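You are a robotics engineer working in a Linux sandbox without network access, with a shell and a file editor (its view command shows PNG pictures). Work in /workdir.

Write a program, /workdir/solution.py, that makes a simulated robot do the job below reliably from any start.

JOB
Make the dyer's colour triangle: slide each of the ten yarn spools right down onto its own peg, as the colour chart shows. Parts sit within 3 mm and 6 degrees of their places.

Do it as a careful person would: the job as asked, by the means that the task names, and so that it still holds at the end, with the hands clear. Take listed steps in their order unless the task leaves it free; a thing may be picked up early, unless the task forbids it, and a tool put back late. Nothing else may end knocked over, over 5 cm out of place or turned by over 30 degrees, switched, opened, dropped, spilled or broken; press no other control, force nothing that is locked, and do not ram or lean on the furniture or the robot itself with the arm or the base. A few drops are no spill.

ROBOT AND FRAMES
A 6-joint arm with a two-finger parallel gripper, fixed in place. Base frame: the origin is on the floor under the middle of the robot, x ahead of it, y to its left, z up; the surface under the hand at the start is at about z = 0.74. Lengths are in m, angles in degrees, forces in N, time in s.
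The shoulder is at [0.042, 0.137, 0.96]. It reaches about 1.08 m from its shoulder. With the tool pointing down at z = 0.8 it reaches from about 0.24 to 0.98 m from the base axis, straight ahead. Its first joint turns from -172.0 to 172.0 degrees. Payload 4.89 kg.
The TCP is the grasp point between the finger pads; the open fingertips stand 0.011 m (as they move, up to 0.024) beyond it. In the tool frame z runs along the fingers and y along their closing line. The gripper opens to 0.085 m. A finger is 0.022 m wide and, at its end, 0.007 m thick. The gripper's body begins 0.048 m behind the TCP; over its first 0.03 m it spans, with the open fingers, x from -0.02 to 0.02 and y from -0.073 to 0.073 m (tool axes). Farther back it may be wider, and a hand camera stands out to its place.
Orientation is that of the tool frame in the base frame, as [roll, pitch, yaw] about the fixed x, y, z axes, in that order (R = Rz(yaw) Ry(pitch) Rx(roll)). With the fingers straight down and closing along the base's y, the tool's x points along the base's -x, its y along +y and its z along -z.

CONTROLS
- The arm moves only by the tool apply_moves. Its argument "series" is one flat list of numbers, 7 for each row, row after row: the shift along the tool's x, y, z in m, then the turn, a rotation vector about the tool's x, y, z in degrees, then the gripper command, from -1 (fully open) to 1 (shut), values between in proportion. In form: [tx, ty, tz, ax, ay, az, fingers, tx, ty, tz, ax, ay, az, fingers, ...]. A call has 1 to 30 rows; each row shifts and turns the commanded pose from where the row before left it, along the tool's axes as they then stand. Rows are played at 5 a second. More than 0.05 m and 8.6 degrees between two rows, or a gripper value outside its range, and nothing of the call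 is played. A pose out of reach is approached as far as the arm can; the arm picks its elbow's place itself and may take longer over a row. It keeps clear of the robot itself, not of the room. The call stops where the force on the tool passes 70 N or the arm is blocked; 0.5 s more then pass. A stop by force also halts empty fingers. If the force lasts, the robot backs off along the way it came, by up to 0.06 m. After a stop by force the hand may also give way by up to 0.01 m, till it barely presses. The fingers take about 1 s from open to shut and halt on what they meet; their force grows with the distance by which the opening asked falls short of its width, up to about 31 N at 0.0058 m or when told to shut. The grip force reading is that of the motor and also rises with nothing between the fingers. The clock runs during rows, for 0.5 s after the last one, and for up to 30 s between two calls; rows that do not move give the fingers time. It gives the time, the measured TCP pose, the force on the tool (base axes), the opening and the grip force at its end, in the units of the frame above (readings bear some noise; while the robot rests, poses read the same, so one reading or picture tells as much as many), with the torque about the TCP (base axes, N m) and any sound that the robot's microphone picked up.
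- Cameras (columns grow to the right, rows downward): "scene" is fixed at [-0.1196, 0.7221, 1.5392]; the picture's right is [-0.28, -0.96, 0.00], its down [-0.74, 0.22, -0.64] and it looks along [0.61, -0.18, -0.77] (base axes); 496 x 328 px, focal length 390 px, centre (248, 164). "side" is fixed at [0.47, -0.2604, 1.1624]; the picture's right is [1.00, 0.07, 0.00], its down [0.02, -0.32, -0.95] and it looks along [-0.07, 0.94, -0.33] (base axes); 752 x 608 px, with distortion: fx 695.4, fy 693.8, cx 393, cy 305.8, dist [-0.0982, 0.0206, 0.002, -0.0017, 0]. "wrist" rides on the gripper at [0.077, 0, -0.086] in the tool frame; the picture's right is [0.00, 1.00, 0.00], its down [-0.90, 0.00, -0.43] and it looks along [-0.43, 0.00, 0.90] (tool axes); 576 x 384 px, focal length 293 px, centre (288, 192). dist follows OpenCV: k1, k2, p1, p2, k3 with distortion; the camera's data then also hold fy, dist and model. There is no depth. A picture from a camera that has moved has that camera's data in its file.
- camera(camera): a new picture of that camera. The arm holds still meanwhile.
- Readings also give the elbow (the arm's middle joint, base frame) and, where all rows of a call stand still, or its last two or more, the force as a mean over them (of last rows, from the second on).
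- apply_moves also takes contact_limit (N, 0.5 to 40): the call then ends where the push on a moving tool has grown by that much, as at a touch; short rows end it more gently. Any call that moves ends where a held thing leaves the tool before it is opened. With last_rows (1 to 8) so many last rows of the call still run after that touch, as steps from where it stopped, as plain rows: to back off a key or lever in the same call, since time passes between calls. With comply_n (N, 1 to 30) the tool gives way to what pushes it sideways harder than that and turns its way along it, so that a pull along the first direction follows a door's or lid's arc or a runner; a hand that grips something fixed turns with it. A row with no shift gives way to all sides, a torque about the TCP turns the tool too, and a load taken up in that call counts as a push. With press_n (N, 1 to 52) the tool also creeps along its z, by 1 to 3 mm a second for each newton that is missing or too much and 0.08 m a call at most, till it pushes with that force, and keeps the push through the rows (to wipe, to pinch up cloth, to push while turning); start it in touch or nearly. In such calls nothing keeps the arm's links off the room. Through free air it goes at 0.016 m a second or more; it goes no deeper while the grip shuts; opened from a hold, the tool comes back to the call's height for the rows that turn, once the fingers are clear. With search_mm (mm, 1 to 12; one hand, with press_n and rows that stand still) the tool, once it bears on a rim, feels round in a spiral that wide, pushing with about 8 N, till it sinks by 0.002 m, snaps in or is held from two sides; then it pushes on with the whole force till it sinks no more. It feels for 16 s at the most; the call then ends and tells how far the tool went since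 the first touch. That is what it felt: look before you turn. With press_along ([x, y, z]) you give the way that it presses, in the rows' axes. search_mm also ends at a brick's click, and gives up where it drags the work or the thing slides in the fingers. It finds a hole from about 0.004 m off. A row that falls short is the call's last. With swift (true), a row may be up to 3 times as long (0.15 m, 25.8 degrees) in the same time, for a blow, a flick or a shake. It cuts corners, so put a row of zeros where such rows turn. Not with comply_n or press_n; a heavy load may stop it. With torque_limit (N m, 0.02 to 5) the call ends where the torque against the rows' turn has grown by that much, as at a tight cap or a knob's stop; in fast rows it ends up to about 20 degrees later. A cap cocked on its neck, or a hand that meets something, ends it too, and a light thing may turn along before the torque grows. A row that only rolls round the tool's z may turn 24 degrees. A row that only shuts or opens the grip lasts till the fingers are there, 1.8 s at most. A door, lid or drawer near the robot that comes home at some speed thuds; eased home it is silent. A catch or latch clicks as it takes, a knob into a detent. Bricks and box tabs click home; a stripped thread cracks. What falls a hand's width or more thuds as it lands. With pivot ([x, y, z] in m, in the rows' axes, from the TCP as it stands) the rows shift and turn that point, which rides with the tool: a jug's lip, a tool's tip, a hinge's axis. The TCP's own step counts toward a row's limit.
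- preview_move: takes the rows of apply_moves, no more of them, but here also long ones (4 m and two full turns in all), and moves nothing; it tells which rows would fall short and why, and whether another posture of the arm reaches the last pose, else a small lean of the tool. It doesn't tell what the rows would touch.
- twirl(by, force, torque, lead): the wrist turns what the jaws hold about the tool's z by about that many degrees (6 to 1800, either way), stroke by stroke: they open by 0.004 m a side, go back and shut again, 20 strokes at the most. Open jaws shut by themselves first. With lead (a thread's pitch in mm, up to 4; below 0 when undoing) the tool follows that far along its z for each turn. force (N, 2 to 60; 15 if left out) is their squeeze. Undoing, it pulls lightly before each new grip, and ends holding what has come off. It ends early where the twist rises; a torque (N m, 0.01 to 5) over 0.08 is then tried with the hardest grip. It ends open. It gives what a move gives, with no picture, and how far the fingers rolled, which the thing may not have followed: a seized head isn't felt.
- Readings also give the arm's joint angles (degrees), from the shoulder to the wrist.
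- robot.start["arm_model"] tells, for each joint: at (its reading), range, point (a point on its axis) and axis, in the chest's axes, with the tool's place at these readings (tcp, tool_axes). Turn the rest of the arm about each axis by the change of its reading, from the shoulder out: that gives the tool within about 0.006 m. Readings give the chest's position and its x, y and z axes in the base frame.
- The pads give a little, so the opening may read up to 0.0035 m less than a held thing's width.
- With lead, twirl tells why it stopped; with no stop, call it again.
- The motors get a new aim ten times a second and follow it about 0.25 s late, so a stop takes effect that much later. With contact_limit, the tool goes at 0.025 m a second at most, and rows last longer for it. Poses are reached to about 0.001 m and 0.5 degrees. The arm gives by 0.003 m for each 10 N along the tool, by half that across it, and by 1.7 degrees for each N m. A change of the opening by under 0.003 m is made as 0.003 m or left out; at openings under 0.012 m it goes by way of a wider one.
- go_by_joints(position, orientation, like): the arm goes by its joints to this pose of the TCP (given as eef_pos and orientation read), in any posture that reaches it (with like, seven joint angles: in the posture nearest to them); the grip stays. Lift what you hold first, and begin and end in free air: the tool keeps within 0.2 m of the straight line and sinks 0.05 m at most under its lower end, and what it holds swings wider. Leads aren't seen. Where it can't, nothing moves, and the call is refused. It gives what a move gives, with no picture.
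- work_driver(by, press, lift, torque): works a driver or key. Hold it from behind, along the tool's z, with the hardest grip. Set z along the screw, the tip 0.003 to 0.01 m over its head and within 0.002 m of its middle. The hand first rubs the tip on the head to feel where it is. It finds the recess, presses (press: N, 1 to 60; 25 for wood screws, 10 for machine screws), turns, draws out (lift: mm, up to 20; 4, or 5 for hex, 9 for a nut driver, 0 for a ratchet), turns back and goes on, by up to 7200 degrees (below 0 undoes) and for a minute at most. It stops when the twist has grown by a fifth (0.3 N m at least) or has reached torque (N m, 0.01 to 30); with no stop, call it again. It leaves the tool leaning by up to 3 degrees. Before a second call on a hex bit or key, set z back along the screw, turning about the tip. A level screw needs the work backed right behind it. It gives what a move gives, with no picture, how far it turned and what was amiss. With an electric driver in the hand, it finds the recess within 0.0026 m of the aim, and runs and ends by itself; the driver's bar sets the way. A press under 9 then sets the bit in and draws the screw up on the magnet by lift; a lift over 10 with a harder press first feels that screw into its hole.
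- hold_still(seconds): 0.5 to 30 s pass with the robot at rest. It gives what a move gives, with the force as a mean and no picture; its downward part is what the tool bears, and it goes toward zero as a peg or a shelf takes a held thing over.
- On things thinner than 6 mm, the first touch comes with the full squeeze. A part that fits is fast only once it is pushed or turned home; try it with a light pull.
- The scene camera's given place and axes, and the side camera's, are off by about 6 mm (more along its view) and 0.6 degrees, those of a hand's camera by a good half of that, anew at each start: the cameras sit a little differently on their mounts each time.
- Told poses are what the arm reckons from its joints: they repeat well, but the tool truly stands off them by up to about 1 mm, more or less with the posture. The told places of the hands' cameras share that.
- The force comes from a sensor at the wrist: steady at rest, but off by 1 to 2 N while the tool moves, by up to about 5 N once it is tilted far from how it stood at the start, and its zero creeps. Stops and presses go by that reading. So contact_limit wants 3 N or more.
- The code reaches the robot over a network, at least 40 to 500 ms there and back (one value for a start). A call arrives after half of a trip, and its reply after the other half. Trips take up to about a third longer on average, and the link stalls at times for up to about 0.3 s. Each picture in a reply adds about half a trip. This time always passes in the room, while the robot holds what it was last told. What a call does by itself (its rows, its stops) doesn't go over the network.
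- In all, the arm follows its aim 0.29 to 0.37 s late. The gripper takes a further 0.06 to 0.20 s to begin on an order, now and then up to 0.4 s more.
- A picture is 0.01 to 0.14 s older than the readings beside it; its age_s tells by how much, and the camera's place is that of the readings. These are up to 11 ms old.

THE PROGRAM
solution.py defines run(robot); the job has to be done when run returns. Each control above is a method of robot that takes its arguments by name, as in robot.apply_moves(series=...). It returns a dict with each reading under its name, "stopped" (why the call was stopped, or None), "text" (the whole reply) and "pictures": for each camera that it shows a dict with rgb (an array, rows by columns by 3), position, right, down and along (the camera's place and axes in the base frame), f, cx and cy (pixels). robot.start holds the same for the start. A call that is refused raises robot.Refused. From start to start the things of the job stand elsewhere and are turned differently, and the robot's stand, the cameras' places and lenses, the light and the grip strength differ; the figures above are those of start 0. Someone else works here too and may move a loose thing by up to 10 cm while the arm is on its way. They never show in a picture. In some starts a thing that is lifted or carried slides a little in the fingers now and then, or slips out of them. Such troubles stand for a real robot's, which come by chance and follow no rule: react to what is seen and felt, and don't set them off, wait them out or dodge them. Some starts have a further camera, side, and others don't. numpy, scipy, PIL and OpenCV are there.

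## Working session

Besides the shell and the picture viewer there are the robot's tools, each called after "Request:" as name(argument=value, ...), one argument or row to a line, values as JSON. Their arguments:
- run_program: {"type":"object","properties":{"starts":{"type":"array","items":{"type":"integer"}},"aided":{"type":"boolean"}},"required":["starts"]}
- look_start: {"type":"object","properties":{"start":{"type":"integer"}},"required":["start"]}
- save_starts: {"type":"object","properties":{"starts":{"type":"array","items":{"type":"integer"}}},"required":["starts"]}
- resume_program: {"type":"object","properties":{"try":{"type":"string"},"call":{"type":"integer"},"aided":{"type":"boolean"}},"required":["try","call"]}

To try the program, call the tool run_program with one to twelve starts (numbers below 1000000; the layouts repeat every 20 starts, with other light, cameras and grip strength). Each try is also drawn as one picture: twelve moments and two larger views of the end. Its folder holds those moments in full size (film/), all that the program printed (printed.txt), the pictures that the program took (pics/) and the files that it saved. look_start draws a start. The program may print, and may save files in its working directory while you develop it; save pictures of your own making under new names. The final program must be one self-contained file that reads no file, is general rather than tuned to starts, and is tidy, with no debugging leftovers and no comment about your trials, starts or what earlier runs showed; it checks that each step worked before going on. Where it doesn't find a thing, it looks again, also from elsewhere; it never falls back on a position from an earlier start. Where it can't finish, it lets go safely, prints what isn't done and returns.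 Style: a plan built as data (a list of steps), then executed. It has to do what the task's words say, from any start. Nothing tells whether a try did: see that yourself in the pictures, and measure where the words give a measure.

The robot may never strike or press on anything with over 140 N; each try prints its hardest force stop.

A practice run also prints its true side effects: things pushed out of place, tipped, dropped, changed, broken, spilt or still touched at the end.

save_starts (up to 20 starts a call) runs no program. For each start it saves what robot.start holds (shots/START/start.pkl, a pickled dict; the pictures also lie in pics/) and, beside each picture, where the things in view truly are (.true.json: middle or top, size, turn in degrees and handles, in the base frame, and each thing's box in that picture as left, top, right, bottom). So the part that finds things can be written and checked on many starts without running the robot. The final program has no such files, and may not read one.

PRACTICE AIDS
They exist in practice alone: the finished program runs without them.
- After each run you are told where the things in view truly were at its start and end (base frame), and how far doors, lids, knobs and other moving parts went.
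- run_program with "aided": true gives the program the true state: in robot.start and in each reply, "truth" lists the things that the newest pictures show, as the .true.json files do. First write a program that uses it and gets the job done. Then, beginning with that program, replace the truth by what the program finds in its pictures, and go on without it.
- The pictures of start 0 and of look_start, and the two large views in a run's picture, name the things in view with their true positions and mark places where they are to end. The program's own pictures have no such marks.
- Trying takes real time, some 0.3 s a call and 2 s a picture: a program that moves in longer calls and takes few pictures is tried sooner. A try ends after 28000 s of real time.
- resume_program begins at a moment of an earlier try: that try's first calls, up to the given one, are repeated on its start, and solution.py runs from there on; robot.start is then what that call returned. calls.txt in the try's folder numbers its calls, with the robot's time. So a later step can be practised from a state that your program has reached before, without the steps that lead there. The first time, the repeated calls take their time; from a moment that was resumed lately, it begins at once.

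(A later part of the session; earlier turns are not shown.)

View /workdir/tmp/missed3.png

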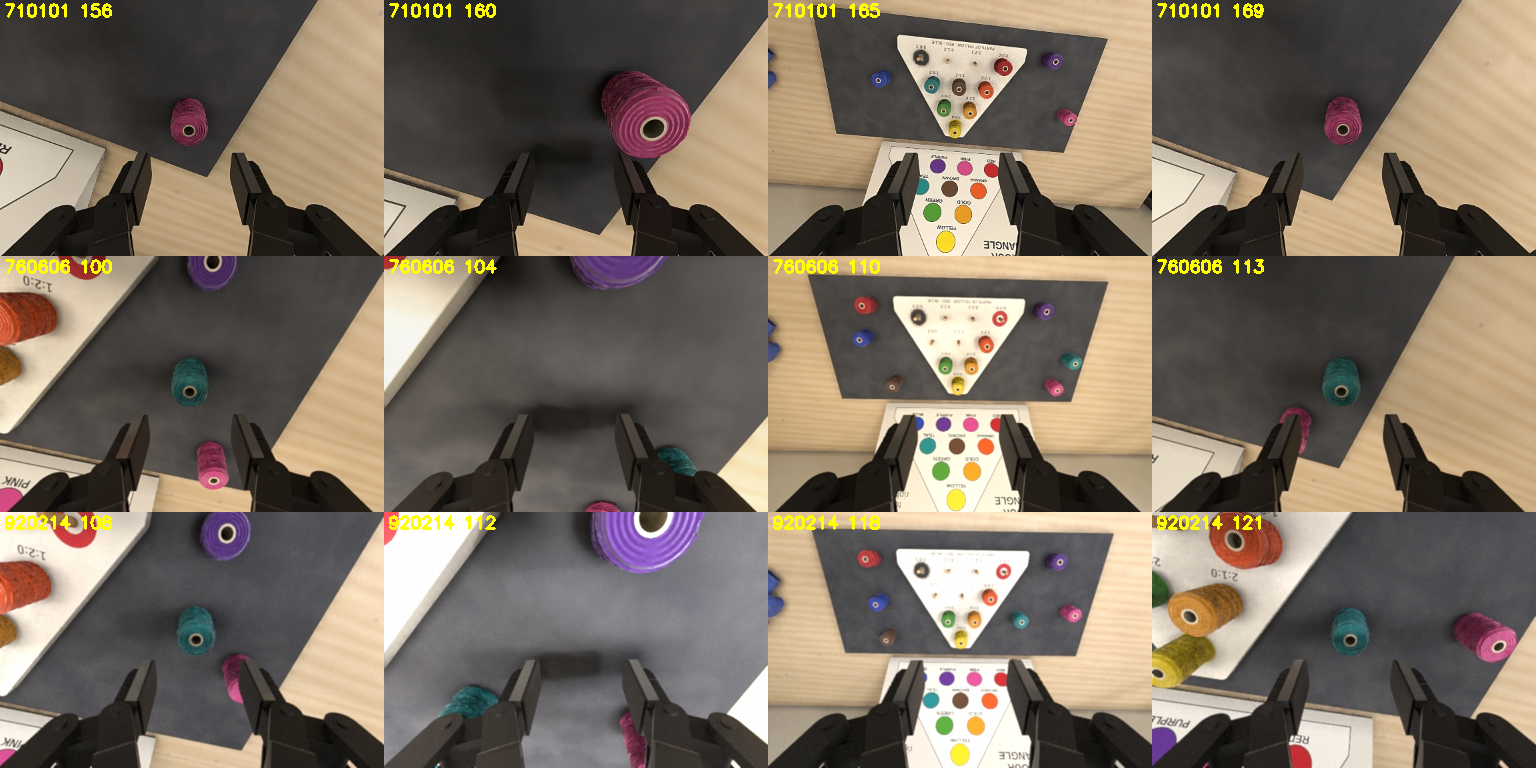

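View /workdir/runs/032_start970719/film.png

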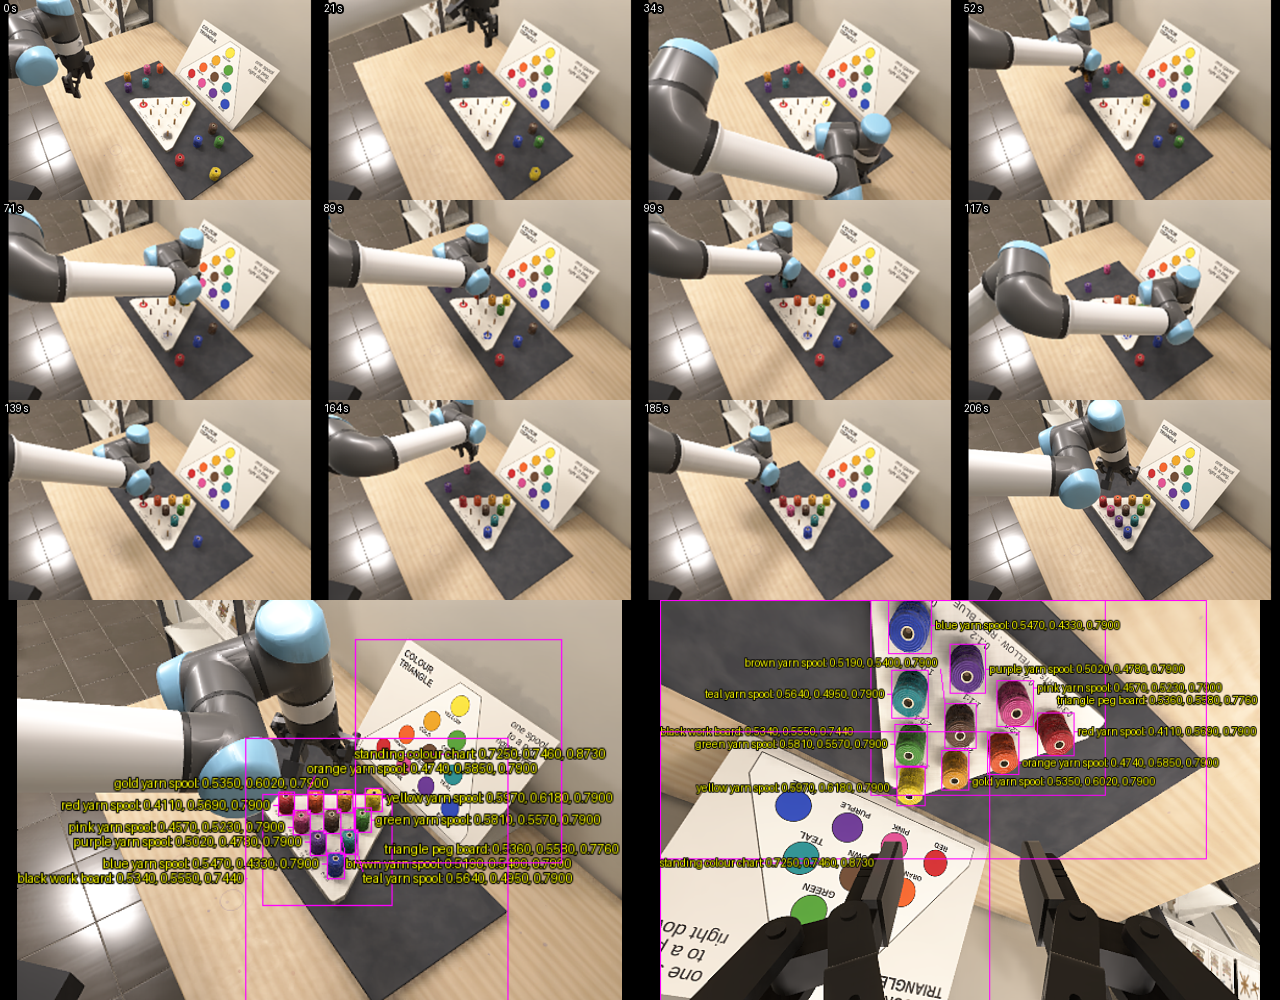

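```bash
cd /workdir && cmp solution.py tmp/final_v9.py && echo "identical to tested build" && python3 -m py_compile solution.py && echo "compiles" && wc -l solution.py && echo "--- file access / aids / debug leftovers:" && (grep -nE "open\(|pickle|\.load\(|imread|imwrite|\.save\(|truth|DEBUG|TODO" solution.py || echo none) && echo "--- imports:" && grep -nE "^(import|from) " solution.py && echo "--- head:" && sed -n 1,30p solution.py
```

```text
identical to tested build
compiles
1450 solution.py
--- file access / aids / debug leftovers:
none
--- imports:
2:from collections import Counter
3:from dataclasses import dataclass, replace
4:from functools import cache, cached_property
5:from itertools import islice, product
7:import cv2
8:import numpy as np
9:from scipy.optimize import least_squares, minimize
10:from scipy.spatial.transform import Rotation
--- head:
"""Slides ten yarn spools onto the pegs of the dyer's colour triangle."""
from collections import Counter
from dataclasses import dataclass, replace
from functools import cache, cached_property
from itertools import islice, product

import cv2
import numpy as np
from scipy.optimize import least_squares, minimize
from scipy.spatial.transform import Rotation

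# ---------------------------------------------------------------- the things

CHART = (("yellow",), ("gold", "green"), ("orange", "brown", "teal"), ("red", "pink", "purple", "blue"))
# colour: hue, its tolerance (degrees), least and greatest saturation
YARN = {"yellow": (54, 12, .52, 2), "gold": (35, 8, .58, 2), "green": (105, 25, .28, 2), "orange": (15, 9, .57, 2),
        "brown": (24, 8, .24, .57), "teal": (180, 22, .28, 2), "red": (359, 9, .45, 2), "pink": (335, 14, .36, 2),
        "purple": (271, 20, .27, 2), "blue": (231, 18, .36, 2)}
COLOURS = list(YARN)

TABLE_Z, MAT_THICKNESS, BOARD_THICKNESS = 0.74, 0.009, 0.018
MAT_OUTLINE = np.array([[-.34, -.16], [.34, -.16], [.34, .16], [-.34, .16]])
BOARD_OUTLINE = np.array([[-.1495, -.0985], [.1495, -.0985], [.1495, -.0693], [.0249, .1472], [-.0249, .1472],
                          [-.1495, -.0693]])
PEG_PITCH, PEG_RADIUS, PEG_HEIGHT = 0.064, 0.004, 0.036
SPOOL_RADIUS, SPOOL_END_RADIUS, SPOOL_LENGTH = 0.0166, 0.015, 0.046
BORE_RADIUS, CORE_RADIUS, CORE_EDGE_RADIUS = 0.0043, 0.0053, 0.00585
RINGED, RING_RADIUS = ("yellow", "red", "blue"), 0.018      # rings printed round the corner pegs
CHART_WIDTH, CHART_HEIGHT, CHART_LEAN = 0.42, 0.268, np.radians(27)
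LATTICE = {colour: np.array([k - row / 2, (2 - row) * 3 ** .5 / 2])
```

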